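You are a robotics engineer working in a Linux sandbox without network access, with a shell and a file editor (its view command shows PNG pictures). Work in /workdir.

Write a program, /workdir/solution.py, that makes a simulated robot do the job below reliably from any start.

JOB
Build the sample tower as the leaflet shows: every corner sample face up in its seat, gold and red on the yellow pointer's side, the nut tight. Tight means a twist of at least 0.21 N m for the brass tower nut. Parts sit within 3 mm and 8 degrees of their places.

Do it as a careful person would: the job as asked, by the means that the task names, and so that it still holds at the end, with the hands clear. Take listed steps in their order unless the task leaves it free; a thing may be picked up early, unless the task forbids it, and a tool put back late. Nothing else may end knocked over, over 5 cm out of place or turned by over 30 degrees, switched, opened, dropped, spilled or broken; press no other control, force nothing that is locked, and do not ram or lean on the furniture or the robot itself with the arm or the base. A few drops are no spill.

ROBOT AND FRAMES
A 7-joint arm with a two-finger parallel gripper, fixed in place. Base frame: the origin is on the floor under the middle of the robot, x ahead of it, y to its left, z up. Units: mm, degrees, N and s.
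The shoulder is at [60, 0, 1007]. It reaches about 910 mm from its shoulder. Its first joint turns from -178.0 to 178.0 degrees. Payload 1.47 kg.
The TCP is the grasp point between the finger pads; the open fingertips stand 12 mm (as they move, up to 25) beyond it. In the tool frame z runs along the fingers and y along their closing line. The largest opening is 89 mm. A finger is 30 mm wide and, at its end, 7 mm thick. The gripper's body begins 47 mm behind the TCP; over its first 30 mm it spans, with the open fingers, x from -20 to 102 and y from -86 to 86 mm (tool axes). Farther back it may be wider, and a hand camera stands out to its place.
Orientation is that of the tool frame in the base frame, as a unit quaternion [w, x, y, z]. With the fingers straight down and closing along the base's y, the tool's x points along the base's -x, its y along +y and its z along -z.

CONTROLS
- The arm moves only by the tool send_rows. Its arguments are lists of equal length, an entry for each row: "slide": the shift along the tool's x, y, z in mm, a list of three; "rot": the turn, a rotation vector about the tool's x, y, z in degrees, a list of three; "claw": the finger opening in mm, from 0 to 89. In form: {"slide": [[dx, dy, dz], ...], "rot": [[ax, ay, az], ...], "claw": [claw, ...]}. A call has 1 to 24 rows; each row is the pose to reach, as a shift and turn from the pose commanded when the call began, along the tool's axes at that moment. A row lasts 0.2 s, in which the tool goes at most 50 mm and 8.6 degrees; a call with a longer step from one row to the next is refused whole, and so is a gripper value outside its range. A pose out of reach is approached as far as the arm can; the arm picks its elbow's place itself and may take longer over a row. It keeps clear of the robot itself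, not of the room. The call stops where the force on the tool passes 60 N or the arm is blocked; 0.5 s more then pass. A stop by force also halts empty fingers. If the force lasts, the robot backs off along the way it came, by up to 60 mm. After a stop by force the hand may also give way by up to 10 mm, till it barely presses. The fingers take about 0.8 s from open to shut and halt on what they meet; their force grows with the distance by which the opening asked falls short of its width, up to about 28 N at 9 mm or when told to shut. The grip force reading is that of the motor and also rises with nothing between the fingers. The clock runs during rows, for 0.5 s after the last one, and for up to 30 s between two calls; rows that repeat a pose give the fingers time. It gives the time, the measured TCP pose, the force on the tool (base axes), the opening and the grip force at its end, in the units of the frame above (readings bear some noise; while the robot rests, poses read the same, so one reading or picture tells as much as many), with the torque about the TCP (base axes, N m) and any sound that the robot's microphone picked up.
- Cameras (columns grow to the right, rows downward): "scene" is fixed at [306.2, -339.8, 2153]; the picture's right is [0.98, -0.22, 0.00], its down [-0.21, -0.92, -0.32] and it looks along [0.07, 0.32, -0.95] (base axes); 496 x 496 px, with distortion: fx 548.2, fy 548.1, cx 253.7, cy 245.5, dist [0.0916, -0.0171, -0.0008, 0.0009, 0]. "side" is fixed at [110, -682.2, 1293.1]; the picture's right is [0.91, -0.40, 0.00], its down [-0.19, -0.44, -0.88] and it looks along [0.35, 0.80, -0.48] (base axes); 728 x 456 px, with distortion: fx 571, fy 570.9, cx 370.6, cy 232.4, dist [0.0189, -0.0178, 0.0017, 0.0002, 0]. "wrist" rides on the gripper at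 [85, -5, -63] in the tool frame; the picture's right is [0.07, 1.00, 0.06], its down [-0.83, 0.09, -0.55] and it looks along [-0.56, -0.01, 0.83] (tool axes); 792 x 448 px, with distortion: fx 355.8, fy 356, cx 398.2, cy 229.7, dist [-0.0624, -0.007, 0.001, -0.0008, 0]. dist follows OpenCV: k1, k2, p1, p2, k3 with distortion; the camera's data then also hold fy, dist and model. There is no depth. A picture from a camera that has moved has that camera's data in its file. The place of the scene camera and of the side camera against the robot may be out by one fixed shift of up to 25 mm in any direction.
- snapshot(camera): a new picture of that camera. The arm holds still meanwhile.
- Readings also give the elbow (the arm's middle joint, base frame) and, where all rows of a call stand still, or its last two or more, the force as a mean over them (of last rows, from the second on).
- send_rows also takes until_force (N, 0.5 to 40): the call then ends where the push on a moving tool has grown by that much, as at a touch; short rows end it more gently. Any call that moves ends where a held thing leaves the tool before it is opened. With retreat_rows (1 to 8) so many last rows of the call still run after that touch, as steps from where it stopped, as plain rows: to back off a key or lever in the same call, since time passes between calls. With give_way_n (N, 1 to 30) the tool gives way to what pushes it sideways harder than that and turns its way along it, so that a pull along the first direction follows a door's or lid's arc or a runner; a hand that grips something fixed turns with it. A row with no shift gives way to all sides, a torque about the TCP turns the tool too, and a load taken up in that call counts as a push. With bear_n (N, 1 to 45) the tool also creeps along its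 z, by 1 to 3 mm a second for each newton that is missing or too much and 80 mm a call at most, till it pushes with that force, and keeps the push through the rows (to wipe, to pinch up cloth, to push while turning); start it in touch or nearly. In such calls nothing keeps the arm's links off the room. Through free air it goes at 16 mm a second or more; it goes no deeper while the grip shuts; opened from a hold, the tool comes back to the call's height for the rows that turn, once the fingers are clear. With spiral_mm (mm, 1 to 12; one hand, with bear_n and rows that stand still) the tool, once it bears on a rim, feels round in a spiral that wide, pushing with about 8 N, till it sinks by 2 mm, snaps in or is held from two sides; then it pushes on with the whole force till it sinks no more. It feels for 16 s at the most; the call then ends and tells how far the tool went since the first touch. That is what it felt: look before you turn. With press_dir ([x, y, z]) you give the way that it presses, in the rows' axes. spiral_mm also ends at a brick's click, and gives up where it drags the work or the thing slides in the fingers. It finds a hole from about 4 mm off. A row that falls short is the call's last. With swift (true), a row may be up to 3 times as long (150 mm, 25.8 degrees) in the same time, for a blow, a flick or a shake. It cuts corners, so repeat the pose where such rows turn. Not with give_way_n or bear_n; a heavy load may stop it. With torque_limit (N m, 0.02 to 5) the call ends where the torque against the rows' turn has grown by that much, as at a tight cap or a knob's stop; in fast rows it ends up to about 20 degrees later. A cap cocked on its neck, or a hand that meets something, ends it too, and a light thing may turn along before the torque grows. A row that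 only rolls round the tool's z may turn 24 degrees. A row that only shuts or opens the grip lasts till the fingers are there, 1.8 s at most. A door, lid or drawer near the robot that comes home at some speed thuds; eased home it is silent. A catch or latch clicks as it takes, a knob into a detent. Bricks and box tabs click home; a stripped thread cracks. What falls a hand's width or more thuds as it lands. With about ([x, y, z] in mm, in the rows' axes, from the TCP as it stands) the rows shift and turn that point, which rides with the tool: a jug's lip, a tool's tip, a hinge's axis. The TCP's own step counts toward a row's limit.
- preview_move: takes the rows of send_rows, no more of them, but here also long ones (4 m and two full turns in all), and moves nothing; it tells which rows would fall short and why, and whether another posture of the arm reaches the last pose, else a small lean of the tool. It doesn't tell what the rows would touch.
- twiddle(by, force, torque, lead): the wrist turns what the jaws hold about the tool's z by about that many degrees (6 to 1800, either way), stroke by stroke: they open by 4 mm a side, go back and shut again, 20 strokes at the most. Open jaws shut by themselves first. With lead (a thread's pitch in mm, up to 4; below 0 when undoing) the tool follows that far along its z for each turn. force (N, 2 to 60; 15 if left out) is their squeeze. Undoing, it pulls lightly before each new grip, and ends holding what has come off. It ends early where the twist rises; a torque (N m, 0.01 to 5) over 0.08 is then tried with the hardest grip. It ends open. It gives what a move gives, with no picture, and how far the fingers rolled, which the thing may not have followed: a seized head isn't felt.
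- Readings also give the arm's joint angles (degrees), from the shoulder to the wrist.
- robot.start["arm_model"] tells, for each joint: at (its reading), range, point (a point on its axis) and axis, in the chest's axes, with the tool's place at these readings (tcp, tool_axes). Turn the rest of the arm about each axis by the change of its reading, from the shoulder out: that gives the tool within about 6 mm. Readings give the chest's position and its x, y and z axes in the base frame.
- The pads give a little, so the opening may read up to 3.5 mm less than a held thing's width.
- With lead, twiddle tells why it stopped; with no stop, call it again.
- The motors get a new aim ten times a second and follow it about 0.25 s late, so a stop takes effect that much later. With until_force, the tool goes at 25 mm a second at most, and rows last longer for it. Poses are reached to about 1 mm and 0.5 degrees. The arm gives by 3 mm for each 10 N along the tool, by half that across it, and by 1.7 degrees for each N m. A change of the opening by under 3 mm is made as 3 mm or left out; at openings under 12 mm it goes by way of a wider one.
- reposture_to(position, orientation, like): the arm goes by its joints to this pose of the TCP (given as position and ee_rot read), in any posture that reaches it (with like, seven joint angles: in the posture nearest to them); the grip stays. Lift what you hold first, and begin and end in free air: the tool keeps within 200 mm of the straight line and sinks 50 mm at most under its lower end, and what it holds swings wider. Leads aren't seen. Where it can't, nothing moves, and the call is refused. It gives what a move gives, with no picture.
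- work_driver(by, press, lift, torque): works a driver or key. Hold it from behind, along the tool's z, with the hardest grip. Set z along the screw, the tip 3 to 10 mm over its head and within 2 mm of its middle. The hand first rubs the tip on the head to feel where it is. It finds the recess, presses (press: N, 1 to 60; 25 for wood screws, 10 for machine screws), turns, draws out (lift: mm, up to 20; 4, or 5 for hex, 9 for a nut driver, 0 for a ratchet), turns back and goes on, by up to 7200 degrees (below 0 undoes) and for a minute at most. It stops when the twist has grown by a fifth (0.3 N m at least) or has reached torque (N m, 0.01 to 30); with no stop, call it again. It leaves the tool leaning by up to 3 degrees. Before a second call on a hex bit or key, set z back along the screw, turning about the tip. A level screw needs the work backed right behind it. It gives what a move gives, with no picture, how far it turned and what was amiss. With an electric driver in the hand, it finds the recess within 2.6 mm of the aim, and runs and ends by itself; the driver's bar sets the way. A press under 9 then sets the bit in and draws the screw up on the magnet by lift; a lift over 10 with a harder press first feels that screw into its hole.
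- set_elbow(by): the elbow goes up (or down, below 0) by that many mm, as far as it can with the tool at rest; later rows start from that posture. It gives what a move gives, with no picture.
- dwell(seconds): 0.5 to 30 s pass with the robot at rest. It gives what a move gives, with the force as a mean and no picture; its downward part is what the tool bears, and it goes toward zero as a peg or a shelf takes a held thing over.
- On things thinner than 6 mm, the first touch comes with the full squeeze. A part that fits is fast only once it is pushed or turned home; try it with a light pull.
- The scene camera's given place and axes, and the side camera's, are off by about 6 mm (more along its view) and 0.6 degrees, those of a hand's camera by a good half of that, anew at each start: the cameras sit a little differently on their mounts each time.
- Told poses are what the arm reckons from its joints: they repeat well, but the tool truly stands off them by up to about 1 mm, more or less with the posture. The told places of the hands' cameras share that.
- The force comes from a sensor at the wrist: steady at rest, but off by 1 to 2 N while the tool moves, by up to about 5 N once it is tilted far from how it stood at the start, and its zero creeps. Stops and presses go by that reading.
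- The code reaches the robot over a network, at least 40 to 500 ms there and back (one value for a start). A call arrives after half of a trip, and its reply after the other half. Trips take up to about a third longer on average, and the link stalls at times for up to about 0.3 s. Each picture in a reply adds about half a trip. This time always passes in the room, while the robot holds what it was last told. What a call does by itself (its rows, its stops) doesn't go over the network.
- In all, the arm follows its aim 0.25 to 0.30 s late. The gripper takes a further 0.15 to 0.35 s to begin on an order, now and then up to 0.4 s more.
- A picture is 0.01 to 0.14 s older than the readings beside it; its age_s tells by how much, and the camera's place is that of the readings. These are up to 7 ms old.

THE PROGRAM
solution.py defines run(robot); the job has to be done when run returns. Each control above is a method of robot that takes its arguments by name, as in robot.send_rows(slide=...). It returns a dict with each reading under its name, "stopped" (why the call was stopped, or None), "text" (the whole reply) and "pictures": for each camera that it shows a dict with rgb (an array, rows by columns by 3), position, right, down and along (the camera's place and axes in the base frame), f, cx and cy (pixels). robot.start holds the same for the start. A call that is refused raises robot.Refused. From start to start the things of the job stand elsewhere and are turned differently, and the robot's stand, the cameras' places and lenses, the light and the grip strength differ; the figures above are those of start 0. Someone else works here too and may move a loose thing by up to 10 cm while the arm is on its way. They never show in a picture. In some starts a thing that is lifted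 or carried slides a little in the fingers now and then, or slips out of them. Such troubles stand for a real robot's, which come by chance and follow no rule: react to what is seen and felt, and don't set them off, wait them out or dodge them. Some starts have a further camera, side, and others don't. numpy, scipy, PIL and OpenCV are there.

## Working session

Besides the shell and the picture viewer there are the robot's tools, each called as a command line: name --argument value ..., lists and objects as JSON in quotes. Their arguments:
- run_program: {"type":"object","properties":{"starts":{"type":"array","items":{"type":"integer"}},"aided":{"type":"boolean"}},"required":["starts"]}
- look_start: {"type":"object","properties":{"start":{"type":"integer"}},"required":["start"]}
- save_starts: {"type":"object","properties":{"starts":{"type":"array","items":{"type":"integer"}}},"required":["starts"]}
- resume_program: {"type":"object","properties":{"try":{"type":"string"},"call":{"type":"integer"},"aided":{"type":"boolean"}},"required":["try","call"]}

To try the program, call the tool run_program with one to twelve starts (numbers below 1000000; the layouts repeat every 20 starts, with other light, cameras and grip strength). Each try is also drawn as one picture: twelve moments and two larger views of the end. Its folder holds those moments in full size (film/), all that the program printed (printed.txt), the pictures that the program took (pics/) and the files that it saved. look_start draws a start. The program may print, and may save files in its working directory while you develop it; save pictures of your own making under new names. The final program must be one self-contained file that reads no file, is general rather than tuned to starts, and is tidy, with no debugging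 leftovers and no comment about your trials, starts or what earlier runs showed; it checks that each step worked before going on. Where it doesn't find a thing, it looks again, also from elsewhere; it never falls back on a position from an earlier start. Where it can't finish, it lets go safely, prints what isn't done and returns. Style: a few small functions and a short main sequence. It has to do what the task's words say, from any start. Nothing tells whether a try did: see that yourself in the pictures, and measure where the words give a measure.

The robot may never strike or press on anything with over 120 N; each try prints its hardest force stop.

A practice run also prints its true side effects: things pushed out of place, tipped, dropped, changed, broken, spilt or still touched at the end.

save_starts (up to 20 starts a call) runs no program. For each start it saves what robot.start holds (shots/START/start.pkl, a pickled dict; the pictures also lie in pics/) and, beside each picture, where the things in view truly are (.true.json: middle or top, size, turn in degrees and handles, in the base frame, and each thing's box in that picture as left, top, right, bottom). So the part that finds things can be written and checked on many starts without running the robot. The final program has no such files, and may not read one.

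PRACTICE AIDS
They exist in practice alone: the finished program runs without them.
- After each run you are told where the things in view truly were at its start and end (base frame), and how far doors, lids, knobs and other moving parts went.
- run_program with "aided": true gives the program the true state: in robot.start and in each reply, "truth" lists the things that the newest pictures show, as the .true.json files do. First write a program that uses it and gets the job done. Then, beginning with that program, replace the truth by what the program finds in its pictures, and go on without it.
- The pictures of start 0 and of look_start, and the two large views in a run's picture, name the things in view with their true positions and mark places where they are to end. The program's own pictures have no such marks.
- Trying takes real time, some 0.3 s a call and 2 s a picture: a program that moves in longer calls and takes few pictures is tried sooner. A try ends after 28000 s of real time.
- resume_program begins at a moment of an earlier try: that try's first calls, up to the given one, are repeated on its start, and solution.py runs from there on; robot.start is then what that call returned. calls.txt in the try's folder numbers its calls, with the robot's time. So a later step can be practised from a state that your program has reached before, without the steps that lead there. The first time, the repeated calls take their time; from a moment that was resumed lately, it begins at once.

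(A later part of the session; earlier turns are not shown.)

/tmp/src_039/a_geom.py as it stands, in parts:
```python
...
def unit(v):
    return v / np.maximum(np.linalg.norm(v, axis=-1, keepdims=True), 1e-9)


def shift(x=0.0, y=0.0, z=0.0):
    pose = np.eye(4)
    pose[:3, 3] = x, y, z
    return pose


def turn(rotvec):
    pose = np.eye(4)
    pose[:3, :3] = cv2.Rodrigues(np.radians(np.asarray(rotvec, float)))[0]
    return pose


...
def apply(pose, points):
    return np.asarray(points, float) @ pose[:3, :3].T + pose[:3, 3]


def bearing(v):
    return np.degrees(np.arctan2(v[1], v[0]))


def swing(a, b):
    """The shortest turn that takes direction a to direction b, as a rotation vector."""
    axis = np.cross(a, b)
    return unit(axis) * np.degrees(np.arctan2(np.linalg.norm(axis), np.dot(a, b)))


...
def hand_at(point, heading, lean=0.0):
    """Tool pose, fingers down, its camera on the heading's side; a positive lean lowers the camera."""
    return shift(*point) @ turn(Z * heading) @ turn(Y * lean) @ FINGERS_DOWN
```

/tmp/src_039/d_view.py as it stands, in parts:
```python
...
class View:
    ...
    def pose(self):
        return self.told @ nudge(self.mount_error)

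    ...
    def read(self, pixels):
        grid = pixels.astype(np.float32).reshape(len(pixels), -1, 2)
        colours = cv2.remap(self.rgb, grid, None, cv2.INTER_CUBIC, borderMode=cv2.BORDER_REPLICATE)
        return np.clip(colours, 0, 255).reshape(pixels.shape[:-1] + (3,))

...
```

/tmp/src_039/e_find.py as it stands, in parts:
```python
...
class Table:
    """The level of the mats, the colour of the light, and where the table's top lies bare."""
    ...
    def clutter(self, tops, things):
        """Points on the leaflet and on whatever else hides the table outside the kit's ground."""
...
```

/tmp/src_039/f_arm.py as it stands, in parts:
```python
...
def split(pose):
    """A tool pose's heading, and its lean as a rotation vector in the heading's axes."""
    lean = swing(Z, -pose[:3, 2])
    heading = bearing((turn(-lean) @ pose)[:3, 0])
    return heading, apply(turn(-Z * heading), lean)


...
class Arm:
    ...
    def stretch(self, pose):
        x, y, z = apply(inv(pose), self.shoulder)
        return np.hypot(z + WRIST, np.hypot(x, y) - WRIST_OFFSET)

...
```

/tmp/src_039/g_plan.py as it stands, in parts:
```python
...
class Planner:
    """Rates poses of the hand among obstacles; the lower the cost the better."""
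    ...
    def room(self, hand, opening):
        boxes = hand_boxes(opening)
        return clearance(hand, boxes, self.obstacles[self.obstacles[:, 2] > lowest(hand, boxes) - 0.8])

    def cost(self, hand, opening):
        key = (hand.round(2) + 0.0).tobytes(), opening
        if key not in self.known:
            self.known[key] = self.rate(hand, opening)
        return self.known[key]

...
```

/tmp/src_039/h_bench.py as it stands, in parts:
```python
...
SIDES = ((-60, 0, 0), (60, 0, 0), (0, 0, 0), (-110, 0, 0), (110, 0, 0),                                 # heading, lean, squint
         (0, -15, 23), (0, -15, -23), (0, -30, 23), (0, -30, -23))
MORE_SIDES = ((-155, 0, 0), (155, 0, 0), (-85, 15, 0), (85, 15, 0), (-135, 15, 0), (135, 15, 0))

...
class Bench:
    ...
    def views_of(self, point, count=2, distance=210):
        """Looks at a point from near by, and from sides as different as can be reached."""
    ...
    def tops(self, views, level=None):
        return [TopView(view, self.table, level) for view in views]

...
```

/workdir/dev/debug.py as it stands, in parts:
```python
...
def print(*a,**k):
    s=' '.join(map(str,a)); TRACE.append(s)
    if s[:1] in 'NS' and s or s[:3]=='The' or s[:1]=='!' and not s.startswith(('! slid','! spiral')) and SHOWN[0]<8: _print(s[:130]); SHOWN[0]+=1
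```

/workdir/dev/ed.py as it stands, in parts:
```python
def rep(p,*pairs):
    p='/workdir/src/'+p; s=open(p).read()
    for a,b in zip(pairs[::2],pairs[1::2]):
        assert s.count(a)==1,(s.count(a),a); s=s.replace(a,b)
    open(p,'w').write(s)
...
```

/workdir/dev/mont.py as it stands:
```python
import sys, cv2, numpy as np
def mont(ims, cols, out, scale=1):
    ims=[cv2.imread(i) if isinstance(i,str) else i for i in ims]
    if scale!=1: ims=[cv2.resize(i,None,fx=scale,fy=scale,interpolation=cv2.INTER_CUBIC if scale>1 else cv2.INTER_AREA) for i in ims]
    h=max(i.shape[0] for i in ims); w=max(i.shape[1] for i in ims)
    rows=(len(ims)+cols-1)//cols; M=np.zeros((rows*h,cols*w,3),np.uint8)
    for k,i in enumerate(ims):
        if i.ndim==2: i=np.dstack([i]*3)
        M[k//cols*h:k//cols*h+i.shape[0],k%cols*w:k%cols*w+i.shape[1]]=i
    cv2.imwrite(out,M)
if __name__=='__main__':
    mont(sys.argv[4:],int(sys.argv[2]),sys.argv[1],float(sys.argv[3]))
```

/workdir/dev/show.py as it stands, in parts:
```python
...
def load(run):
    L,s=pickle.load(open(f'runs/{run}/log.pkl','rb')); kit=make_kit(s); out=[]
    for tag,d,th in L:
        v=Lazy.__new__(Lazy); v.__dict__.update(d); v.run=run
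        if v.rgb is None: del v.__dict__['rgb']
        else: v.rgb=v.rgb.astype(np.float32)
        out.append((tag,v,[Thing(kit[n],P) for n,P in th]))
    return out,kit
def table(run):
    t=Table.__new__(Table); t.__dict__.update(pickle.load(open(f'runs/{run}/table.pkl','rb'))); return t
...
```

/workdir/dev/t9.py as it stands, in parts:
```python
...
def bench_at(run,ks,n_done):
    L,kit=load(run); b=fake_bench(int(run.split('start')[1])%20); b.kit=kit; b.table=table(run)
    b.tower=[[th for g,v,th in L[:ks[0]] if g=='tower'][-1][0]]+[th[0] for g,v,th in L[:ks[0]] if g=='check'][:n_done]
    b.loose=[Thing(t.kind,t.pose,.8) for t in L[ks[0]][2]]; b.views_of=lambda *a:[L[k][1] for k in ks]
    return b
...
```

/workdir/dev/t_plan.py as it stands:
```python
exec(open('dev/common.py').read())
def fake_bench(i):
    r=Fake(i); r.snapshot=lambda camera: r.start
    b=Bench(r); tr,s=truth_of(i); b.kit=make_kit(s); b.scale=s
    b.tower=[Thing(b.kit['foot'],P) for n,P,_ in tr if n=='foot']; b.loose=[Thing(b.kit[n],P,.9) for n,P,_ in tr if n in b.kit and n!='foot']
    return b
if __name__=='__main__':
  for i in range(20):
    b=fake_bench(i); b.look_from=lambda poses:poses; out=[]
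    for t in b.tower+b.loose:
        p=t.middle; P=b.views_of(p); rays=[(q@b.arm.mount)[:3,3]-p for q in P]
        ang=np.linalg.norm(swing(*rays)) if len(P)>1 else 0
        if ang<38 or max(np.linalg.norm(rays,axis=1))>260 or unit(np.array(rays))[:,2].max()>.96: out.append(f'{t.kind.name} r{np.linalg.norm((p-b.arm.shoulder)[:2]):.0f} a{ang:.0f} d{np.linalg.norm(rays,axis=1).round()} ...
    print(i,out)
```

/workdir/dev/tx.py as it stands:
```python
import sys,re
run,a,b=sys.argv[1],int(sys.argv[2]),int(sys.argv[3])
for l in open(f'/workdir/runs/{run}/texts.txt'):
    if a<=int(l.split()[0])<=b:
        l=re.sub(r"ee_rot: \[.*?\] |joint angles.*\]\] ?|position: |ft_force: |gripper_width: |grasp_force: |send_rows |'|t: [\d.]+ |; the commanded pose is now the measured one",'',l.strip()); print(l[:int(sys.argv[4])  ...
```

```bash
cd /workdir && cat src/e_find.py
```

```text
# ---------------------------------------------------------------- finding things

LEAST_SCORE = 0.62


class Thing:
    def __init__(self, kind, pose, score=0.0):
        self.kind, self.pose, self.score = kind, pose, score

    @property
    def middle(self):
        return apply(self.pose, Z * self.kind.height / 2)

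    @property
    def points(self):
        return apply(self.pose, self.kind.shape.points)

    @property
    def footprint(self):
        return cv2.convexHull(apply(self.pose, self.kind.blob.corners)[:, :2].astype(np.float32))

    def hides(self, eye, points):
        back = inv(self.pose)
        return self.kind.shape.hides(apply(back, eye), apply(back, points))


def ramp(value, zero, one):
    return np.clip((value - zero) / (one - zero), 0, 1)


def disc(radius):
    return cv2.getStructuringElement(cv2.MORPH_ELLIPSE, (2 * int(radius) + 1,) * 2)


def colour_masks(rgb, valid, on_wood):
    """How much each cell of a top view looks like the table and like each of the kit's colours."""
    hue, sat, val = cv2.split(cv2.cvtColor(rgb, cv2.COLOR_RGB2HSV))

    def tinted(middle, width, least):
        return ramp(np.abs(wrap(hue - middle)), width + 8, width) * ramp(sat, least - 0.06, least + 0.06)

    def against(ground):
        ground = (ground & valid).astype(np.float32)
        return val * (cv2.blur(ground, (61, 61)) + 1e-3) / (cv2.blur(ground * val, (61, 61)) + 0.12)

    def closed(mask, kernel):
        return cv2.morphologyEx(mask, cv2.MORPH_CLOSE, kernel)

    green = ramp(np.log(rgb + 5) @ np.float32([-0.65, 1, -0.35]), 0.09, 0.14) * tinted(140, 50, 0.08)
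    warm, rich = closed(tinted(42, 21, 0.28), np.ones((3, 3))), closed(tinted(44, 12, 0.62), disc(2))
    filled = np.where(valid, val, np.median(np.r_[val[valid], 100])).clip(0, 255).astype(np.uint8)
    light = val / np.maximum(cv2.medianBlur(filled, 61), 10)
    white = (ramp(light, 0.55, 0.75) if on_wood else ramp(light, 1.15, 1.4)) * ramp(sat, 0.36, 0.24) * (1 - green)
    gold = np.maximum(rich, ramp(light, 1.15, 1.4) * ramp(sat, 0.42, 0.34) * cv2.dilate(rich, disc(2)))
    dark = ramp(np.maximum(light, against((green < 0.5) & (sat < 0.25))), 0.85, 0.65) * ramp(sat * val, 28, 18)
    masks = {"table": green, "red": tinted(0, 14, 0.36), "blue": tinted(218, 18, 0.25), "yellow": tinted(48, 15, 0.35),
             "wood": warm, "bare": warm * (1 - gold), "gold": gold if on_wood else np.maximum(gold, 0.6 * warm),
             "white": white, "brass": np.maximum(warm, white), "black": closed(dark * (1 - 0.7 * green), disc(2)),
             "green": green * np.maximum(closed(1 - green * valid, np.ones((23, 23))), ramp(against(green > 0.5), 0.95, 0.8))}
    return {name: (mask * valid).astype(np.float32) for name, mask in masks.items()}


def level_grid(corner, count, cell, level):
    xs, ys = np.meshgrid(corner[0] + cell * np.arange(count), corner[1] + cell * np.arange(count))
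    return np.stack([xs, ys, np.full(xs.shape, float(level))], -1)


class TopView:
    """A view thrown onto the level plane on which things stand: that of the mats, or of a tier on the tower."""
    CELL = 2.0

    def __init__(self, view, table, level=None):
        self.view, self.level, self.eye = view, level or table.level, view.pose[:3, 3]
        span = max(250, 1.1 * (self.eye[2] - self.level))
        self.corner = self.eye[:2] - span
        grid = level_grid(self.corner, 2 * int(span / self.CELL), self.CELL, self.level)
        self.valid = (view.shows(grid[::2, ::2]) & table.covers(grid[::2, ::2])).repeat(2, 0).repeat(2, 1)
        self.rgb = view.read(view.pixels(grid)) / table.white
        self.masks = colour_masks(self.rgb, self.valid, level is not None)
        if self.eye[2] - self.level > 350 and level is None:          # too far off to tell gold from wood
            self.masks["gold"] = np.maximum(self.masks["gold"], self.masks["wood"])

    def cells(self, points):
        rays = points - self.eye
        reach = (self.level - self.eye[2]) / np.minimum(rays[..., 2:], -5)
        return (self.eye[:2] + rays[..., :2] * reach - self.corner) / self.CELL

    def places(self, cells):
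        return np.concatenate([self.corner + cells * self.CELL, np.full(cells.shape[:-1] + (1,), self.level)], -1)

    def sample(self, image, points):
        return ndimage.map_coordinates(image, np.moveaxis(self.cells(points), -1, 0)[::-1], order=0)

    def stamp(self, shape, pose, origin=(0, 0), size=None):
        """A shape's silhouette in the window of cells that begins at origin."""
        image = np.zeros(size or self.valid.shape, np.float32)
        corners = np.round((self.cells(apply(pose, shape.corners)) - origin) * 16).astype(np.int32)
        for face in np.split(corners, np.cumsum([len(face) for face in shape.faces])[:-1]):
            cv2.fillPoly(image, [face], 1.0, shift=4)
        return image * np.maximum(1.5 * cv2.blur(image, (3, 3)) - 0.5, 0)

    def uncovered(self, things):
        """The cells in view that these things do not take up."""
        taken = sum((self.stamp(thing.kind.shape, thing.pose) for thing in things), np.zeros(self.valid.shape))
        return (self.valid & (cv2.dilate(taken, disc(1)) == 0)).astype(np.float32)

    def overlap(self, thing, free):
        """How well a thing's silhouette and its colour cover each other, and how much of it is in view."""
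        body, mask = self.stamp(thing.kind.blob, thing.pose), self.masks[thing.kind.colour]
        if thing.kind.form == "sample" and tilt(thing.pose) > 45:          # its back and ends are bare wood
            back = self.stamp(thing.kind.blob, thing.pose @ np.diag([1, 1, 0, 1])) * (apply(inv(thing.pose), self.eye)[2] < 0)
            mask = np.maximum(mask * (1 - back), self.masks["bare"])
        rim, mask = cv2.dilate(body, np.ones((7, 7))) - body, mask * free
        seen = np.vdot(body, free)
        return np.vdot(body, mask) / (seen + np.vdot(rim, mask) + 1), seen / (body.sum() + 1)

    def best_match(self, kind, rest, mask, free, centre, reach):
        """The best place and turn for a kind of thing, resting so, within reach of a cell."""
        attitude, period = rest
        half = int((kind.radius + 1.5 * apply(attitude, kind.blob.corners)[:, 2].max()) / self.CELL) + 4
        window = np.float32([[1, 0, half + reach - centre[0]], [0, 1, half + reach - centre[1]]])
        mask, free = (cv2.warpAffine(image, window, (2 * (half + reach) + 1,) * 2) for image in (mask, free))
        best = Thing(kind, np.eye(4))
        for angle in np.arange(0, max(period, 1), 6 if kind.form == "tier" else 12):
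            pose = shift(*self.places(centre)) @ turn(Z * angle) @ attitude
            body = self.stamp(kind.blob, pose, centre - half, (2 * half + 1,) * 2)
            rim = cv2.dilate(body, np.ones((7, 7))) - body
            inside, around, seen = (cv2.matchTemplate(*pair, cv2.TM_CCORR) for pair in ((mask, body), (mask, rim), (free, body)))
            _, score, _, at = cv2.minMaxLoc(inside / (around + 0.7 * seen + 0.3 * body.sum()))
            if score > best.score:
                best = Thing(kind, shift(*((np.array(at) - reach) * self.CELL)) @ pose, score)
        return best

    def proposals(self, family, free, others, tumbled):
        """Rough guesses at things of one colour, from the patches that the other views bear out."""
        def tint(top):
            return np.maximum(top.masks[family[0].colour], top.masks["bare"] * tumbled)

        radii = [kind.radius / self.CELL for kind in family]
        ways = [(kind, rest) for kind in family for k, rest in enumerate(kind.rests) if kind.form != "sample" or (k > 0) == tumbled]
        least, mask, found = 0.5 * min(radii) ** 2, tint(self) * free, []
        patches = cv2.morphologyEx((mask > 0.5).astype(np.uint8), cv2.MORPH_OPEN, disc(1 + min(radii) // 20 * 5))
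        _, labels, stats, _ = cv2.connectedComponentsWithStats(patches)
        for label, (x, y, w, h, area) in list(enumerate(stats))[1:]:
            if not least < area < 2000 + 6 * max(radii) ** 2:
                continue
            places = self.places(np.argwhere(labels == label)[:, ::-1])
            echo = [(top.sample(tint(top), places).sum(), top.sample(top.valid, places).sum()) for top in others]
            for _ in range(3 * (np.divide(*np.sum(echo, 0)) > 0.3)):
                centre, reach = np.array([x + w // 2, y + h // 2]), max(w, h) // 2
                guesses = [self.best_match(kind, rest, mask, free, centre, reach) for kind, rest in ways]
                best = max(guesses, key=lambda guess: guess.score)
                found += [guess for guess in guesses if guess.score > max(0.45, best.score - 0.1)]
                mask *= 1 - cv2.dilate(self.stamp(best.kind.blob, best.pose), disc(1))
                if best.score < 0.45 or mask[labels == label].sum() < least:
                    break
        return found

    def foot_guess(self, kind):
        """The likeliest round patch that is not table and has a yellow pointer at its rim."""
        inner = FOOT_RADIUS * kind.scale / self.CELL
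        ys, xs = np.mgrid[-45:46, -45:46]

        def ring(image, low, high):
            kernel = ((np.hypot(xs, ys) >= low) & (np.hypot(xs, ys) < high)).astype(np.float32)
            return cv2.filter2D(image, -1, kernel / kernel.sum(), borderType=cv2.BORDER_CONSTANT)

        grey = self.valid - np.max([self.masks[colour] for colour in ("table", "red", "blue", "wood")], 0)
        merit = ring(grey, 0, inner - 1) ** 6 * ring(self.masks["table"], inner + 2, inner + 6)
        _, score, _, at = cv2.minMaxLoc(merit * ramp(ring(self.masks["yellow"], inner, inner + 9), 0, 0.02))
        poses = [shift(*self.places(np.array(at)) - FOOT_RIM * Z) @ turn(Z * angle) for angle in range(360)]
        pointer = [self.sample(self.masks["yellow"], apply(pose, [(66, 0, 12), (74, 0, 12)])).sum() for pose in poses]
        return Thing(kind, poses[ndimage.gaussian_filter1d(pointer, 5, mode="wrap").argmax()], score)


def refit_together(things, views, spread, frame, screens=(), search=True):
    """The move that lays things on the views' edges, and the share of their outlines that then fits.

    spread is how far they may be off, in mm and degrees along the frame's axes. Each of several
    views may shift a little against the others, as the arm's reckoning does.
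    """
    cameras = [inv(view.pose) @ frame for view in views]
    poses = [inv(frame) @ thing.pose for thing in things]
    slack = 0.4 * (len(views) > 1)

    def place(x):
        move = nudge(x[:6] * spread)
        return [shift(*slack * x[6 + 2 * k:8 + 2 * k]) @ camera @ move @ pose for k, camera in enumerate(cameras) for pose in poses]

    pairs = [(view, thing.kind.shape) for view in views for thing in things]
    x, support = fit(pairs, place, 6 + 2 * len(views), search, screens)
    return frame @ nudge(x[:6] * spread) @ inv(frame), support


def refit(thing, views, spread, frame=None, screens=(), search=True):
    move, support = refit_together([thing], views, spread, shift(*thing.middle) if frame is None else frame, screens, search)
    return Thing(thing.kind, move @ thing.pose, support)


def coincide(a, b, share=0.5):
    """Whether two things would take up the same room."""
    if np.linalg.norm((a.middle - b.middle)[:2]) > max(a.kind.radius, b.kind.radius):
        return False
    a, b = a.footprint, b.footprint
    return cv2.intersectConvexConvex(a, b)[0] > share * min(cv2.contourArea(a), cv2.contourArea(b))


def levelled(thing):
    """A thing turned about its middle into the nearest of the attitudes in which it rests."""
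    upright = min((swing(thing.pose[:3, :3] @ attitude[2, :3], Z) for attitude, _ in thing.kind.rests), key=np.linalg.norm)
    return Thing(thing.kind, shift(*thing.middle) @ turn(upright) @ shift(*-thing.middle) @ thing.pose)


def hole_seen(kind, pose, view):
    """How plainly a view shows the nut's blind hole where this pose has it; below zero if there is none."""
    if unit(apply(inv(pose), view.pose[:3, 3]))[2] > -0.3:
        return 0
    middle, rim = (np.median(view.read(view.pixels(apply(pose, np.c_[circle(r * kind.scale), [0] * 36])))[:, 1]) for r in (2, 9))
    return 0.78 - middle / (rim + 1)


def word_seen(kind, pose, view):
    """How well the word on the header's side reads in a view, taking the header to have this pose."""
    def strokes(image):
        return ndimage.gaussian_filter(image, 1.0) - ndimage.gaussian_filter(image, (1.0, 7))

    facing = -unit(apply(inv(pose), view.pose[:3, 3]))[1]
    if abs(facing) < 0.33:
        return 0
    word = cv2.putText(np.zeros((90, 420), np.uint8), "SAMPLES", (5, 75), cv2.FONT_HERSHEY_TRIPLEX, 2.5, 255, 4)
    x, y, w, h = cv2.boundingRect(word)
    word = np.pad(cv2.resize(np.float32(word[y:y + h, x:x + w]), (114, 18), interpolation=cv2.INTER_AREA), 2)
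    zs, xs = np.mgrid[21:5:-0.5, -31.5:31.5:0.5]
    face = np.stack([xs, np.full_like(xs, -10.35), zs], -1) * kind.scale
    seen = view.read(view.pixels(apply(pose @ turn(Z * 180 * (facing < 0)), face)))[..., 0]
    return cv2.matchTemplate(strokes(seen), strokes(word), cv2.TM_CCOEFF_NORMED).max()


def right_way_up(thing, views):
    """A nut or header turned over if the views show that it lies so; their outlines do not tell."""
    mark = {"nut": hole_seen, "header": word_seen}.get(thing.kind.form)
    over = Thing(thing.kind, thing.pose @ shift(z=thing.kind.height) @ turn(Y * 180), thing.score)
    return max(thing, over, key=lambda t: 0.03 * t.pose[2, 2] + sum(mark(t.kind, t.pose, view) for view in views)) if mark else thing


def confirm(guess, tops, frees, known):
    """Fits a guess to the views that show it best, and scores it by edges and colour together."""
    rays = np.array([top.eye - guess.middle for top in tops])
    worth = np.array([top.overlap(guess, free)[1] for top, free in zip(tops, frees)]) ** 4
    worth *= np.where(unit(rays)[:, 2] > 0.97, 0.7, 1) / np.linalg.norm(rays, axis=1)      # tops glare from right above
    best = [k for k in np.argsort(-worth)[:3] if worth[k] >= 0.1 * worth.max()]
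    screens = [thing for thing in known if any(thing.hides(tops[k].eye, guess.points[::5]).any() for k in best)]
    kind, views = guess.kind, [tops[k].view for k in best]
    allowance = 1.15 if kind.colour in ("black", "white") else 1          # gloss and shadows blur these

    def fitted(start, spread):
        thing = refit(start, views, spread, screens=screens)
        thing.score = (thing.score + allowance * np.mean([tops[k].overlap(thing, frees[k])[0] for k in best])) / 2
        return right_way_up(thing, views)

    flat = fitted(levelled(guess), (3, 3, 4, 0, 0, 4))
    if len(best) < 2 or not 0.45 < flat.score < 0.88:
        return flat
    tipped = fitted(fitted(guess, (3, 3, 4, 9, 9, 5)), (1.5, 1.5, 2, 5, 5, 2))
    if kind.form == "sleeve" and flat.score < 0.75:          # its silhouette tells little of how it lies
        poses = [shift(*tipped.middle) @ turn(Z * angle) @ turn(Y * 90) @ shift(z=-kind.height / 2) for angle in range(0, 180, 30)]
        flat = max([flat] + [fitted(Thing(kind, pose), (3, 3, 5, 0, 0, 10)) for pose in poses], key=lambda thing: thing.score)
        flat = fitted(flat, (2, 2, 3, 0, 0, 6))
    return tipped if tipped.score > flat.score + 0.03 and apart(tipped.pose, levelled(tipped).pose)[1] > 3 else flat


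def pick_out(candidates, wanted, least):
    """The candidates that together fill the list of wanted kinds best, and the kinds left over."""
    sites = {}
    for thing in sorted((thing for thing in candidates if thing.score > least), key=lambda thing: -thing.score):
        site = next((other for other in sites if coincide(thing, other)), thing)
        sites.setdefault(site, {}).setdefault(thing.kind, thing)
    offers = [[site.get(kind) for kind in wanted] for site in sites.values()]
    gains = np.reshape([[thing.score - least if thing else 0 for thing in row] for row in offers], (len(offers), len(wanted)))
    chosen = {k: offers[row][k] for row, k in zip(*optimize.linear_sum_assignment(-gains)) if offers[row][k]}
    return list(chosen.values()), [kind for k, kind in enumerate(wanted) if k not in chosen]


def find_things(tops, wanted, known=(), believed=(), lost=None):
    """Things of the wanted kinds beside the known ones.

    Those believed to be in view are tried first. A lost sample is sought on its other faces too.
    """
    frees = [top.uncovered(known) for top in tops]
    guesses = [thing for thing in believed if sum(top.overlap(thing, free)[1] for top, free in zip(tops, frees)) > 1.5]
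    candidates = list(believed) + [confirm(thing, tops, frees, known) for thing in guesses]
    for thing in guesses:
        thing.score = LEAST_SCORE + 0.001          # kept on the map unless something fits better
    for top, free in zip(tops, frees):
        sure, missing = pick_out(candidates, wanted, 0.8)
        free = free * top.uncovered(sure)
        searches = [([kind for kind in dict.fromkeys(missing) if kind.colour == colour], False)
                    for colour in sorted({kind.colour for kind in missing})]
        for family, tumbled in searches + [([lost], True)] * (lost in missing and lost.form == "sample"):
            for guess in top.proposals(family, free, tops, tumbled):
                if not any(old.kind is guess.kind and old.score > guess.score - 0.1
                           and guess.kind.alike(guess.pose, old.pose, 7, 15) for old in guesses):
                    guesses.append(guess)
                    candidates.append(confirm(guess, tops, frees, known))
    DEBUG[:] = candidates  #D
    return pick_out(candidates, wanted, LEAST_SCORE)[0]


DEBUG = []  #D
def self_calibrate(thing, views):
    """The camera's error on its mount, and a thing's pose and scale, from varied views of that thing."""
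    spread, corners = np.r_[4, 4, 5, 0.4, 0.4, 0.4, 5, 5, 8, 0.3, 0.3, 2, 0.04], thing.kind.blob.corners

    def sighting(view):
        frame = shift(*thing.middle) @ turn(swing(Z, view.pose[:3, 3] - thing.middle))
        return refit(refit(thing, [view], (6, 6, 12, 0.5, 0.5, 2), frame), [view], (2, 2, 6, 1, 1, 1), frame)

    def place(x):
        p = x[:13] * spread
        pose = thing.pose @ nudge(p[6:12]) @ np.diag([1 + p[12]] * 3 + [1])
        return [inv(shift(*0.5 * slack) @ view.told @ nudge(p[:6])) @ pose for view, slack in zip(views, x[13:].reshape(-1, 3))]

    def misfit(x):
        return np.concatenate([x] + [2 * seen.score ** 2 * (view.lens(apply(pose, corners)) - view.pixels(apply(seen.pose, corners))).ravel()
                                     for view, pose, seen in zip(views, place(x), sightings)])

    sightings, size = [sighting(view) for view in views], 13 + 3 * len(views)
    x = optimize.least_squares(misfit, np.zeros(size), loss="soft_l1", max_nfev=15).x
    for _ in range(2):
        x, support = fit([(view, thing.kind.shape) for view in views], place, size, False, start=x)
    p = x[:13] * spread
    return p[:6], Thing(thing.kind, thing.pose @ nudge(p[6:12]), support), thing.kind.scale * (1.001 + p[12])


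class Table:
    """The level of the mats, the colour of the light, and where the table's top lies bare."""
    CELL = 12.0

    def __init__(self, views, shoulder):
        def discord(level):
            grid = level_grid(shoulder[:2] + (150, -250), 80, 9.0, level)
            shown = np.array([view.shows(grid) for view in views])[..., None]
            colours = np.array([view.read(view.pixels(grid)) for view in views])
            tints = colours / (colours.sum(-1, keepdims=True) + 30)
            mean = (tints * shown).sum(0) / np.maximum(shown.sum(0), 1)
            return (np.abs(tints - mean) * shown).sum() / np.maximum(shown.sum(0) - 1, 0).sum()

        rough = min(shoulder[2] - np.arange(160, 380, 20), key=discord)
        self.level = min(rough + np.arange(-15, 16, 5), key=discord) - PLATE
        self.shoulder, self.white = shoulder, np.ones(3, np.float32)
        self.grid = level_grid(shoulder[:2] + (-150, -750), 145, self.CELL, 0)
        self.extent = np.abs(np.linalg.norm((self.grid - shoulder)[..., :2], axis=-1) - 580) < 420
        self.green = self.bare = self.mats = self.lane = self.extent

    def covers(self, points, region=None):
        cells = np.moveaxis(points - self.grid[0, 0], -1, 0)[1::-1] / self.CELL
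        return ndimage.map_coordinates(self.extent if region is None else region, cells, order=0)

    def hull(self, points):
        cells = np.round((points[:, :2] - self.grid[0, 0, :2]) / self.CELL).astype(np.int32)
        return cv2.fillConvexPoly(np.zeros(self.extent.shape, np.uint8), cv2.convexHull(cells), 1) > 0

    def learn(self, views, tiers):
        """Takes the level and the grey of the mat from the tiers, then maps the green top."""
        self.level = np.median([tier.pose[2, 3] for tier in tiers])
        mat = np.vstack([apply(t.pose, t.kind.blob.points * (1, 1, 0) * (1 + 16 / t.kind.radius)) for t in tiers])
        colours = np.vstack([view.read(view.pixels(mat))[view.shows(mat)] for view in views]) + 1
        tints = colours / colours.mean(1, keepdims=True)
        self.white = np.median(tints[tints[:, 1] < np.percentile(tints[:, 1], 70)], 0)
        tops, grid = [TopView(view, self) for view in views], self.grid + Z * self.level
        self.green = sum(top.sample(top.masks["table"] - 0.6 * top.valid, grid) for top in tops) > 0
        labels, _ = ndimage.label(ndimage.binary_opening(self.green))
        self.bare = (labels > 0) & (np.bincount(labels.ravel())[labels] > 40)
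        corners = cv2.boxPoints(cv2.minAreaRect(self.grid[self.bare][:, :2].astype(np.float32)))
        self.extent &= ndimage.binary_dilation(self.hull(corners) | self.hull(mat))

    def learn_mats(self, groups, foot):
        """Maps the mats on which these groups of parts lie, and the level ground round the foot."""
        ground = sum(self.hull(np.vstack([thing.points for thing in group])) for group in groups if group) > 0
        self.mats = ndimage.binary_fill_holes(ground & ~self.green)
        self.lane = ndimage.binary_erosion(ndimage.binary_closing(self.green | self.hull(foot.points), disc(2)))

    def flat_spots(self, radius, bare_level):
        """Points on the mats and the bare top where a thing of this radius can lie flat."""
        room = [ndimage.distance_transform_edt(region)[::2, ::2] * self.CELL for region in (self.mats, self.bare)]
        grid = self.grid[::2, ::2]
        return np.r_[grid[room[0] > min(radius, 30) + 25] + Z * self.level, grid[room[1] > radius + 25] + Z * bare_level]

    def clutter(self, tops, things):
        """Points on the leaflet and on whatever else hides the table outside the kit's ground."""
        ground = self.hull(np.vstack([thing.points[:, :2] for thing in things] + [circle(150) + self.shoulder[:2]]))
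        cloud = np.stack([self.grid + Z * (self.level + height) for height in np.arange(0, 290, self.CELL)])
        solid = np.broadcast_to(self.extent & ~self.bare & ~ground, cloud.shape[:-1]).copy()
        for top in tops:
            solid &= top.sample(cv2.erode(top.masks["table"], disc(3)), cloud) < 0.8
        solid[0] = ndimage.binary_opening(solid[0], disc(3))
        solid = np.cumprod(solid, 0) > 0
        return cloud[solid & solid[5] & ~ndimage.binary_erosion(solid, border_value=1)]
```

```bash
cd /workdir && cat dev/show.py | head -50; python3 dev/show.py 039_start416 27 28 35; python3 dev/tx.py 039_start416 69 72 | cut -c1-400; ls runs | grep -i "start\(16\|216\|316\|116\)"
```

```text
exec(open('dev/common.py').read())
import functools
@functools.cache
def picmap(run):
    calls=[int(l.split()[0]) for l in open(f'runs/{run}/calls.txt') if 'snapshot' in l]
    pics=sorted(glob.glob(f'runs/{run}/pics/*_wrist.png'),key=lambda p:int(p.split('/')[-1].split('_')[0]))
    n=len(open(f'runs/{run}/calls.txt').readlines()); own=int(open(f'runs/{run}/texts.txt').readlines()[-1].split()[0])
    own+=next(k for k,l in enumerate(open(f'runs/{run}/calls.txt').readlines()[::-1]) if 'snapshot' not in l)
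    return dict(zip([c-n+own for c in calls[::-1]],pics[::-1]))
class Lazy(View):
    def rgb(s): return cv2.imread(picmap(s.run)[s.call])[:,:,::-1].astype(np.float32)
def load(run):
    L,s=pickle.load(open(f'runs/{run}/log.pkl','rb')); kit=make_kit(s); out=[]
    for tag,d,th in L:
        v=Lazy.__new__(Lazy); v.__dict__.update(d); v.run=run
        if v.rgb is None: del v.__dict__['rgb']
        else: v.rgb=v.rgb.astype(np.float32)
        out.append((tag,v,[Thing(kit[n],P) for n,P in th]))
    return out,kit
def table(run):
    t=Table.__new__(Table); t.__dict__.update(pickle.load(open(f'runs/{run}/table.pkl','rb'))); return t
if __name__=='__main__':
    ims=[]
    for a in sys.argv[1:]:
        if '_' in a: L,kit=load(a); continue
        tag,v,th=L[int(a.rstrip('cn'))]; im=sq(draw(v,screens_of(th) if a[-1]!='n' else [],crop=a.endswith('c')),560); cv2.putText(im,f'{a} {tag}',(5,18),0,.6,(0,0,255),2); ims.append(im)
    if ims: mont(ims,min(3,len(ims)),'v/a.png')
    else: print(' '.join(f'{i}:{t}' for i,(t,_,_) in enumerate(L)))
69 {claw: 11} | [378.6, 757.5, 865.9] [0.5, 0.4, -0.1] torque: [0.03, 0.07, 0.01] 88.8 0.0 
70 {claw: 2, until_force: 10} | [380.6, 763.1, 853.1] [0.5, 0.6, 0.1] torque: [-0.01, 0.08, 0.0] 88.8 0.2 
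72 {claw: 12} | [199.5, 458.6, 1084.4] [0.5, 0.3, 0.2] torque: [0.03, 0.08, 0.01] 88.8 0.1 
017_start16
029_start216
```

View /workdir/v/a.png

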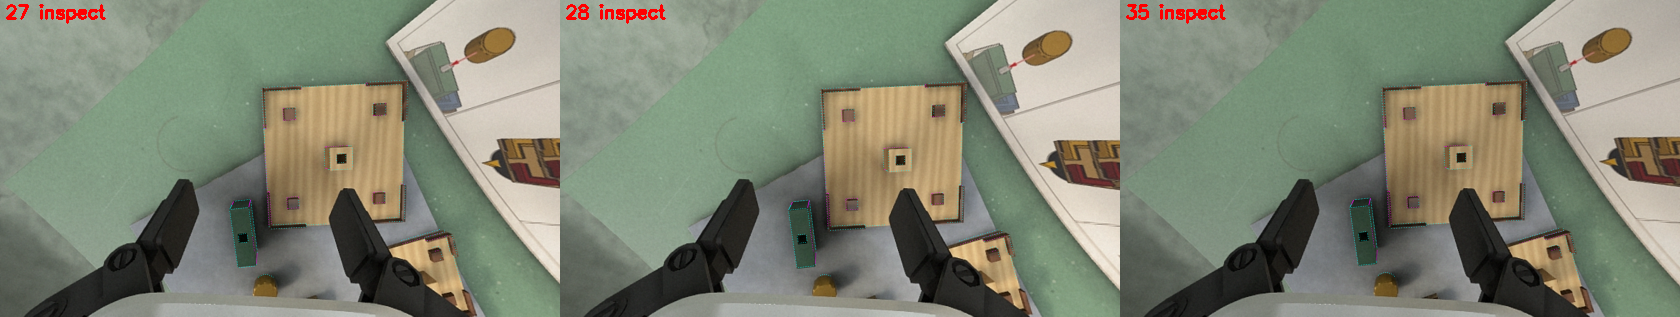

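```bash
cd /workdir && cat dev/t20.py | head -40; cat dev/t9.py | head -40; cat dev/common.py | head -20
```

```text
exec(open('/workdir/dev/t14.py').read().split("\nif __name")[0])
run,ks='036_start303',(236,237)
b=bench_at(run,ks,0); tower_at(b,run,ks[0]); kind=b.needed[0]; print(kind.name,[t.kind.name for t in b.loose])
b.inspect(np.array((539.3,231.2,763.4)),kind)
part=[t for t in b.loose if t.kind is kind][0]; print(part.pose, len(b.ledge), b.table.level)
pl=Planner(b,part)
for rest in kind.rests:
    tk=pl.takes(part,rest[0],REGRASP_LEANS); print(tilt(rest[0]),len(tk),[(round(t.cost,1),round(t.width),split(t.start@t.hold)) for t in tk[:4]])
    print(len(list(free_poses(b,part,rest))))
print(chain(b,part))
exec(open('/workdir/dev/t1.py').read())
exec(open('dev/t_plan.py').read().split('if __name')[0].split('\n',1)[1])
say=print; keep=lambda *a:''
def bench_at(run,ks,n_done):
    L,kit=load(run); b=fake_bench(int(run.split('start')[1])%20); b.kit=kit; b.table=table(run)
    b.tower=[[th for g,v,th in L[:ks[0]] if g=='tower'][-1][0]]+[th[0] for g,v,th in L[:ks[0]] if g=='check'][:n_done]
    b.loose=[Thing(t.kind,t.pose,.8) for t in L[ks[0]][2]]; b.views_of=lambda *a:[L[k][1] for k in ks]
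    return b
if __name__=='__main__':
  print([int(np.linalg.norm((fake_bench(i).tower[0].pose[:2,3]-(60,0)))) for i in range(20)])
  for run,ks,n,p in(('017_start4',(135,136),12,(320,645,760)),('017_start15',(168,169),14,(618,92,754))):
    b=bench_at(run,ks,n); kind=b.needed[0]; b.loose=[t for t in b.loose if t.kind.name!='small gold sample']; b.inspect(np.array(p,float),kind); part=[t for t in b.loose if t.kind is kind][0]
    for _ in range(3):
        t0=time.time(); pl=Planner(b,part); g=plan(b,pl,part)
        print(kind.name,part.pose[:3,3],'tilt %.0f direct %.1f'%(tilt(part.pose),g.cost))
        if g.cost<7: break
        d=plan_regrasp(b,pl,part); print('  %.0fs'%(time.time()-t0),d.cost,d.width,split(d.start@d.hold),split(d.goal@d.hold),d.hold[:3,3])
        b.loose.remove(part); part=Thing(kind,d.goal,.8); b.loose.append(part); b.ledge=b.ledge[:0]
import pickle, sys, time, glob, json
sys.path.insert(0,'dev')
from mont import mont
for f in sorted(glob.glob('src/*.py')): exec(compile(open(f).read(),f,'exec'))
np.set_printoptions(precision=2,suppress=True,linewidth=170)
def sq(im,n=480):
    f=n/max(im.shape[:2]); return cv2.resize(im,None,fx=f,fy=f,interpolation=cv2.INTER_AREA if f<1 else cv2.INTER_CUBIC)
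def draw(view,items,S=3,crop=True,pad=15):
    im=cv2.resize(view.rgb[:,:,::-1].astype(np.uint8),None,fx=S,fy=S,interpolation=cv2.INTER_CUBIC); A=[np.zeros((0,2))]
    for shape,T in items:
        e=Edges(view,shape,inv(view.pose)@T,3,())
        for p,w in zip(e.pixels,e.weights):
            if w>0.05: cv2.circle(im,tuple(np.round(((p+.5)*S-.5)*16).astype(int)),14,(255,255,0) if w>.5 else (255,0,255),-1,cv2.LINE_AA,4)
        A.append(e.pixels)
    A=np.vstack(A)
    if crop and len(A):
        a=np.maximum(A.min(0)-pad,0).astype(int)*S; b=(A.max(0)+pad).astype(int)*S; im=im[a[1]:b[1],a[0]:b[0]]
    return im
def truth_of(i):
    T={}
```

```bash
cd /workdir && grep -n "inspect\|overview\|not there\|^found" runs/039_start403/trace.txt | head -24 | cut -c1-200;  grep -n "^found\|overview\|not there" -A1 -B1 runs/039_start412/trace.txt | cut -c1-200
```

```text
2:found 19 [] #15 @49
4: inspect [528.5 495.7 765.4] 19 / 20 #20 @61
16: inspect [706.  396.9 764.3] 18 / 19 #28 @84
29:! overview for large white sample @103
30: inspect [809.1 152.6 783.7] 18 / 18 #37 @124
31:! not there large white sample [809.1 152.6 783.7] @124
32: inspect [509.7  43.7 794.8] 17 / 18 #39 @131
33: inspect [583.6 -33.2 754.7] 17 / 18 #41 @137
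34: inspect [565.1 191.2 754.7] 17 / 18 #43 @143
35: inspect [380.   63.  754.7] 17 / 18 #45 @150
36:! overview for large white sample @150
37: inspect [815.2 156.8 782.2] 18 / 18 #47 @172
38:! not there large white sample [815.2 156.8 782.2] @172
39: inspect [509.7 103.7 794.8] 17 / 18 #49 @178
40: inspect [639.1  84.4 754.7] 17 / 18 #51 @184
41: inspect [435.5 180.5 754.7] 17 / 18 #53 @194
42: inspect [454.  -43.9 754.7] 17 / 18 #55 @200
43: inspect [346.9 -84.2 762. ] 17 / 18 #57 @205
58: inspect [ 526.8 -122.9  761.7] 17 / 17 #67 @231
73: inspect [ 640.  -168.   759.4] 16 / 16 #77 @256
88: inspect [ 455.9 -111.8  762.8] 15 / 15 #87 @280
103: inspect [433.6 390.4 765.5] 14 / 14 #97 @307
117: inspect [469.8 270.5 764.4] 13 / 13 #105 @332
130: inspect [ 552.3 -304.8  761.2] 12 / 12 #114 @360
1-cal 8 [-3.9  3.   0.6 -0.5 -0.1 -0.3] 1.044 0.89 f 240.50 [ 93.1   1.6 -64.1] #7 @39
2:found 20 [('large tier', 0.58), ('small red sample', 0.71), ('small blue sample', 0.65)] #15 @39
3-  tower [ 0.  -0.1  0.   0.   0.  -0. ] 0.81 0.85 0.89 #18 @46
--
15-  CHECK [-0.4 -0.6  1.   0.1 -0.   0. ] 0.83 0.50 #26 @71
16:! overview for large tier @71
17- inspect [614.9 372.9 760.9] 19 / 19 #28 @92
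--
200- inspect [779.  146.5 750.2] 6 / 6 #151 @447
201:! not there small white sample [779.  146.5 750.2] @447
202- inspect [868.   -2.7 758.5] 6 / 6 #153 @453
203:! not there small white sample [868.   -2.7 758.5] @453
204:! overview for small white sample @453
205- inspect [ 260.3 -287.1  757. ] 6 / 6 #155 @478
```

```bash
cd /workdir && python3 dev/show.py 039_start403 12 13 14 039_start412 13 14 15
```

```text
(no output)
```

View /workdir/v/a.png

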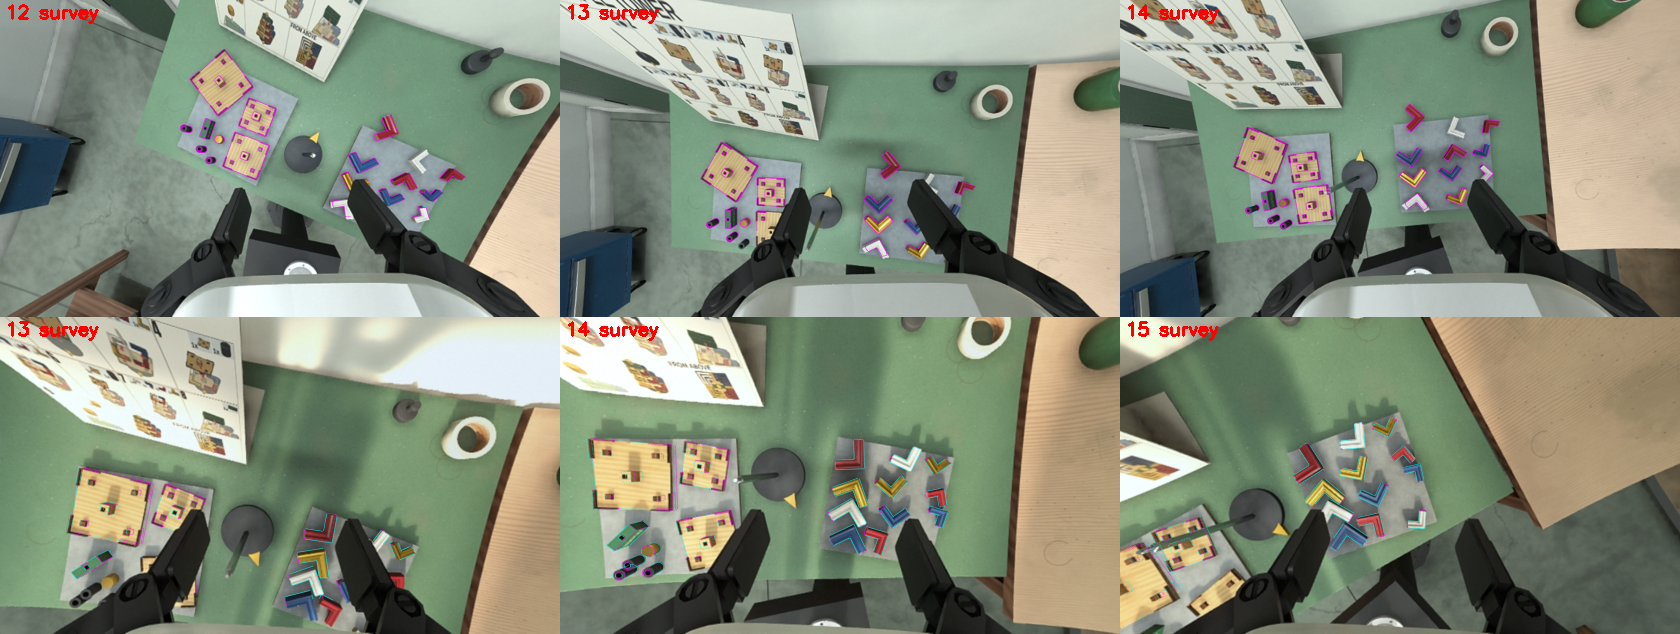

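```bash
cd /workdir && cat dev/t_plan.py | head -30; cat > dev/t28.py <<'EOF'
exec(open('/workdir/dev/t14.py').read().split("\nif __name")[0])
run='039_start416'
L,kit=load(run)
b=bench_at(run,(27,),1)
del b.views_of
sv=[v for g,v,th in L if g=='survey']
b.clutter=b.table.clutter(b.tops(sv),b.loose+b.tower)
print(len(b.clutter))
point=np.array([465.1,752.8,758.1])
pl=Planner(b)
for heading,lean,squint in SIDES+MORE_SIDES:
    hand = hand_at((0, 0, 0), heading + bearing(point - b.arm.shoulder), lean)
    gaze = hand @ b.arm.mount @ turn(Y * squint)
    ps=[shift(*point - apply(gaze, Z * (210 + extra))) @ hand for extra in (0, 40, 80, 130,180)]
    print(heading,lean,squint,[(int(b.arm.stretch(p)),round(pl.cost(p,89),1),int(pl.room(p,89))) for p in ps], unit((ps[0]@b.arm.mount)[:3,3]-point))
EOF
python3 dev/t28.py
```

```text
exec(open('dev/common.py').read())
def fake_bench(i):
    r=Fake(i); r.snapshot=lambda camera: r.start
    b=Bench(r); tr,s=truth_of(i); b.kit=make_kit(s); b.scale=s
    b.tower=[Thing(b.kit['foot'],P) for n,P,_ in tr if n=='foot']; b.loose=[Thing(b.kit[n],P,.9) for n,P,_ in tr if n in b.kit and n!='foot']
    return b
if __name__=='__main__':
  for i in range(20):
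    b=fake_bench(i); b.look_from=lambda poses:poses; out=[]
    for t in b.tower+b.loose:
        p=t.middle; P=b.views_of(p); rays=[(q@b.arm.mount)[:3,3]-p for q in P]
        ang=np.linalg.norm(swing(*rays)) if len(P)>1 else 0
        if ang<38 or max(np.linalg.norm(rays,axis=1))>260 or unit(np.array(rays))[:,2].max()>.96: out.append(f'{t.kind.name} r{np.linalg.norm((p-b.arm.shoulder)[:2]):.0f} a{ang:.0f} d{np.linalg.norm(rays,axis=1).round()}')
    print(i,out)
2217
-60 0 0 [(808, inf, 30), (826, inf, 30), (846, inf, 30), (872, inf, 30), (900, inf, 30)] [0.51 0.08 0.85]
60 0 0 [(781, inf, 30), (795, inf, 30), (811, inf, 30), (833, inf, 30), (858, inf, 30)] [-0.32  0.41  0.85]
0 0 0 [(802, inf, 30), (828, inf, 30), (855, inf, 30), (890, inf, 30), (926, inf, 30)] [0.19 0.48 0.85]
-110 0 0 [(796, inf, 30), (798, inf, 30), (801, inf, 30), (808, inf, 30), (819, inf, 30)] [ 0.39 -0.34  0.85]
110 0 0 [(766, inf, 30), (763, inf, 30), (762, inf, 30), (763, inf, 30), (768, inf, 30)] [-0.52  0.01  0.85]
0 -15 23 [(698, inf, 30), (713, inf, 30), (729, inf, 30), (752, inf, 30), (778, inf, 30)] [-0.29  0.39  0.87]
0 -15 -23 [(714, inf, 30), (732, inf, 30), (751, inf, 30), (777, inf, 30), (805, inf, 30)] [0.43 0.11 0.9 ]
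0 -30 23 [(620, np.float64(0.0), 30), (623, np.float64(0.0), 30), (629, np.float64(0.0), 30), (640, np.float64(0.6), 30), (655, inf, 30)] [-0.4   0.19  0.9 ]
0 -30 -23 [(634, np.float64(0.2), 30), (640, np.float64(0.6), 30), (648, inf, 30), (662, inf, 30), (679, inf, 30)] [ 0.32 -0.11  0.94]
-155 0 0 [(779, inf, 30), (768, inf, 30), (758, inf, 30), (749, inf, 30), (744, inf, 30)] [ 0.03 -0.52  0.85]
155 0 0 [(765, inf, 30), (751, inf, 30), (740, inf, 30), (728, inf, 30), (719, inf, 30)] [-0.38 -0.36  0.85]
-85 15 0 [(817, inf, 30), (829, inf, 30), (844, inf, 30), (864, inf, 30), (886, inf, 30)] [ 0.68 -0.23  0.69]
85 15 0 [(785, inf, 30), (793, inf, 30), (804, inf, 30), (819, inf, 30), (836, inf, 30)] [-0.64  0.34  0.69]
-135 15 0 [(723, inf, 30), (712, inf, 30), (702, inf, 30), (693, inf, 30), (687, inf, 30)] [ 0.27 -0.67  0.69]
135 15 0 [(699, inf, 30), (682, inf, 30), (668, inf, 30), (654, inf, 30), (643, np.float64(0.9), 30)] [-0.67 -0.27  0.69]
```

```bash
cd /workdir && python3 - <<'EOF'
import sys; sys.path.insert(0,'dev')
from ed import *
rep('h_bench.py', """MORE_SIDES = ((-155, 0, 0), (155, 0, 0), (-85, 15, 0), (85, 15, 0), (-135, 15, 0), (135, 15, 0))""",
"""MORE_SIDES = ((-155, 0, 0), (155, 0, 0), (-85, 15, 0), (85, 15, 0), (-135, 15, 0), (135, 15, 0),
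              (0, -45, 23), (0, -45, -23), (0, -60, 23), (0, -60, -23))""")
rep('e_find.py', """for top, free in zip(tops, frees)) > 1.5]""", """for top, free in zip(tops, frees)) > min(1.5, 0.8 * len(tops))]""")
EOF
cat > dev/t29.py <<'EOF'
exec(open('dev/t_plan.py').read().split('if __name')[0])
for i in (16,3,9,114,121,102):
    b=fake_bench(i); b.look_from=lambda poses:poses; b.loose=[]; 
    b.table=Table.__new__(Table); b.table.level=b.tower[0].pose[2,3]
    out=[]
    for r in (180,220,260,300,400,600,680,720,760,800,840,880,920,960,1000):
        p=b.arm.shoulder*(1,1,0)+apply(turn(Z*70),(r,0,b.table.level+10)); P=b.views_of(p); rays=[(q@b.arm.mount)[:3,3]-p for q in P]
        ang=np.linalg.norm(swing(*rays)) if len(P)>1 else 0
        out.append(f'{r}:{len(P)}/a{ang:.0f}/d{max([np.linalg.norm(x) for x in rays],default=0):.0f}')
    print(i,' '.join(out))
EOF
python3 dev/t29.py
```

```text
16 180:2/a53/d250 220:2/a53/d210 260:2/a53/d210 300:2/a53/d210 400:2/a53/d210 600:2/a53/d210 680:2/a53/d210 720:2/a57/d210 760:2/a46/d210 800:2/a47/d210 840:2/a46/d210 880:2/a46/d340 920:2/a46/d210 960:1/a0/d340 1000:0/a0/d0
3 180:2/a57/d250 220:2/a57/d210 260:2/a67/d210 300:2/a52/d210 400:2/a52/d210 600:2/a52/d210 680:2/a52/d210 720:2/a61/d210 760:2/a46/d210 800:2/a46/d210 840:2/a46/d210 880:2/a46/d340 920:2/a46/d250 960:0/a0/d0 1000:0/a0/d0
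9 180:2/a57/d250 220:2/a57/d210 260:2/a57/d210 300:2/a57/d210 400:2/a57/d210 600:2/a57/d210 680:2/a57/d210 720:2/a55/d210 760:2/a46/d210 800:2/a46/d210 840:2/a46/d210 880:2/a46/d340 920:2/a46/d250 960:0/a0/d0 1000:0/a0/d0
114 180:2/a45/d250 220:2/a45/d210 260:2/a45/d210 300:2/a45/d210 400:2/a45/d210 600:2/a45/d210 680:2/a45/d210 720:2/a46/d210 760:2/a47/d210 800:2/a47/d210 840:2/a46/d210 880:2/a46/d210 920:2/a46/d340 960:2/a46/d290 1000:0/a0/d0
121 180:2/a59/d250 220:2/a59/d210 260:2/a59/d210 300:2/a59/d210 400:2/a59/d210 600:2/a69/d210 680:2/a59/d210 720:2/a63/d210 760:2/a46/d210 800:2/a46/d210 840:2/a46/d210 880:2/a46/d290 920:1/a0/d210 960:0/a0/d0 1000:0/a0/d0
102 180:2/a61/d250 220:2/a61/d210 260:2/a61/d210 300:2/a61/d210 400:2/a61/d210 600:2/a61/d210 680:2/a61/d210 720:2/a65/d210 760:2/a46/d210 800:2/a46/d210 840:2/a46/d210 880:2/a46/d250 920:2/a46/d250 960:0/a0/d0 1000:0/a0/d0
```

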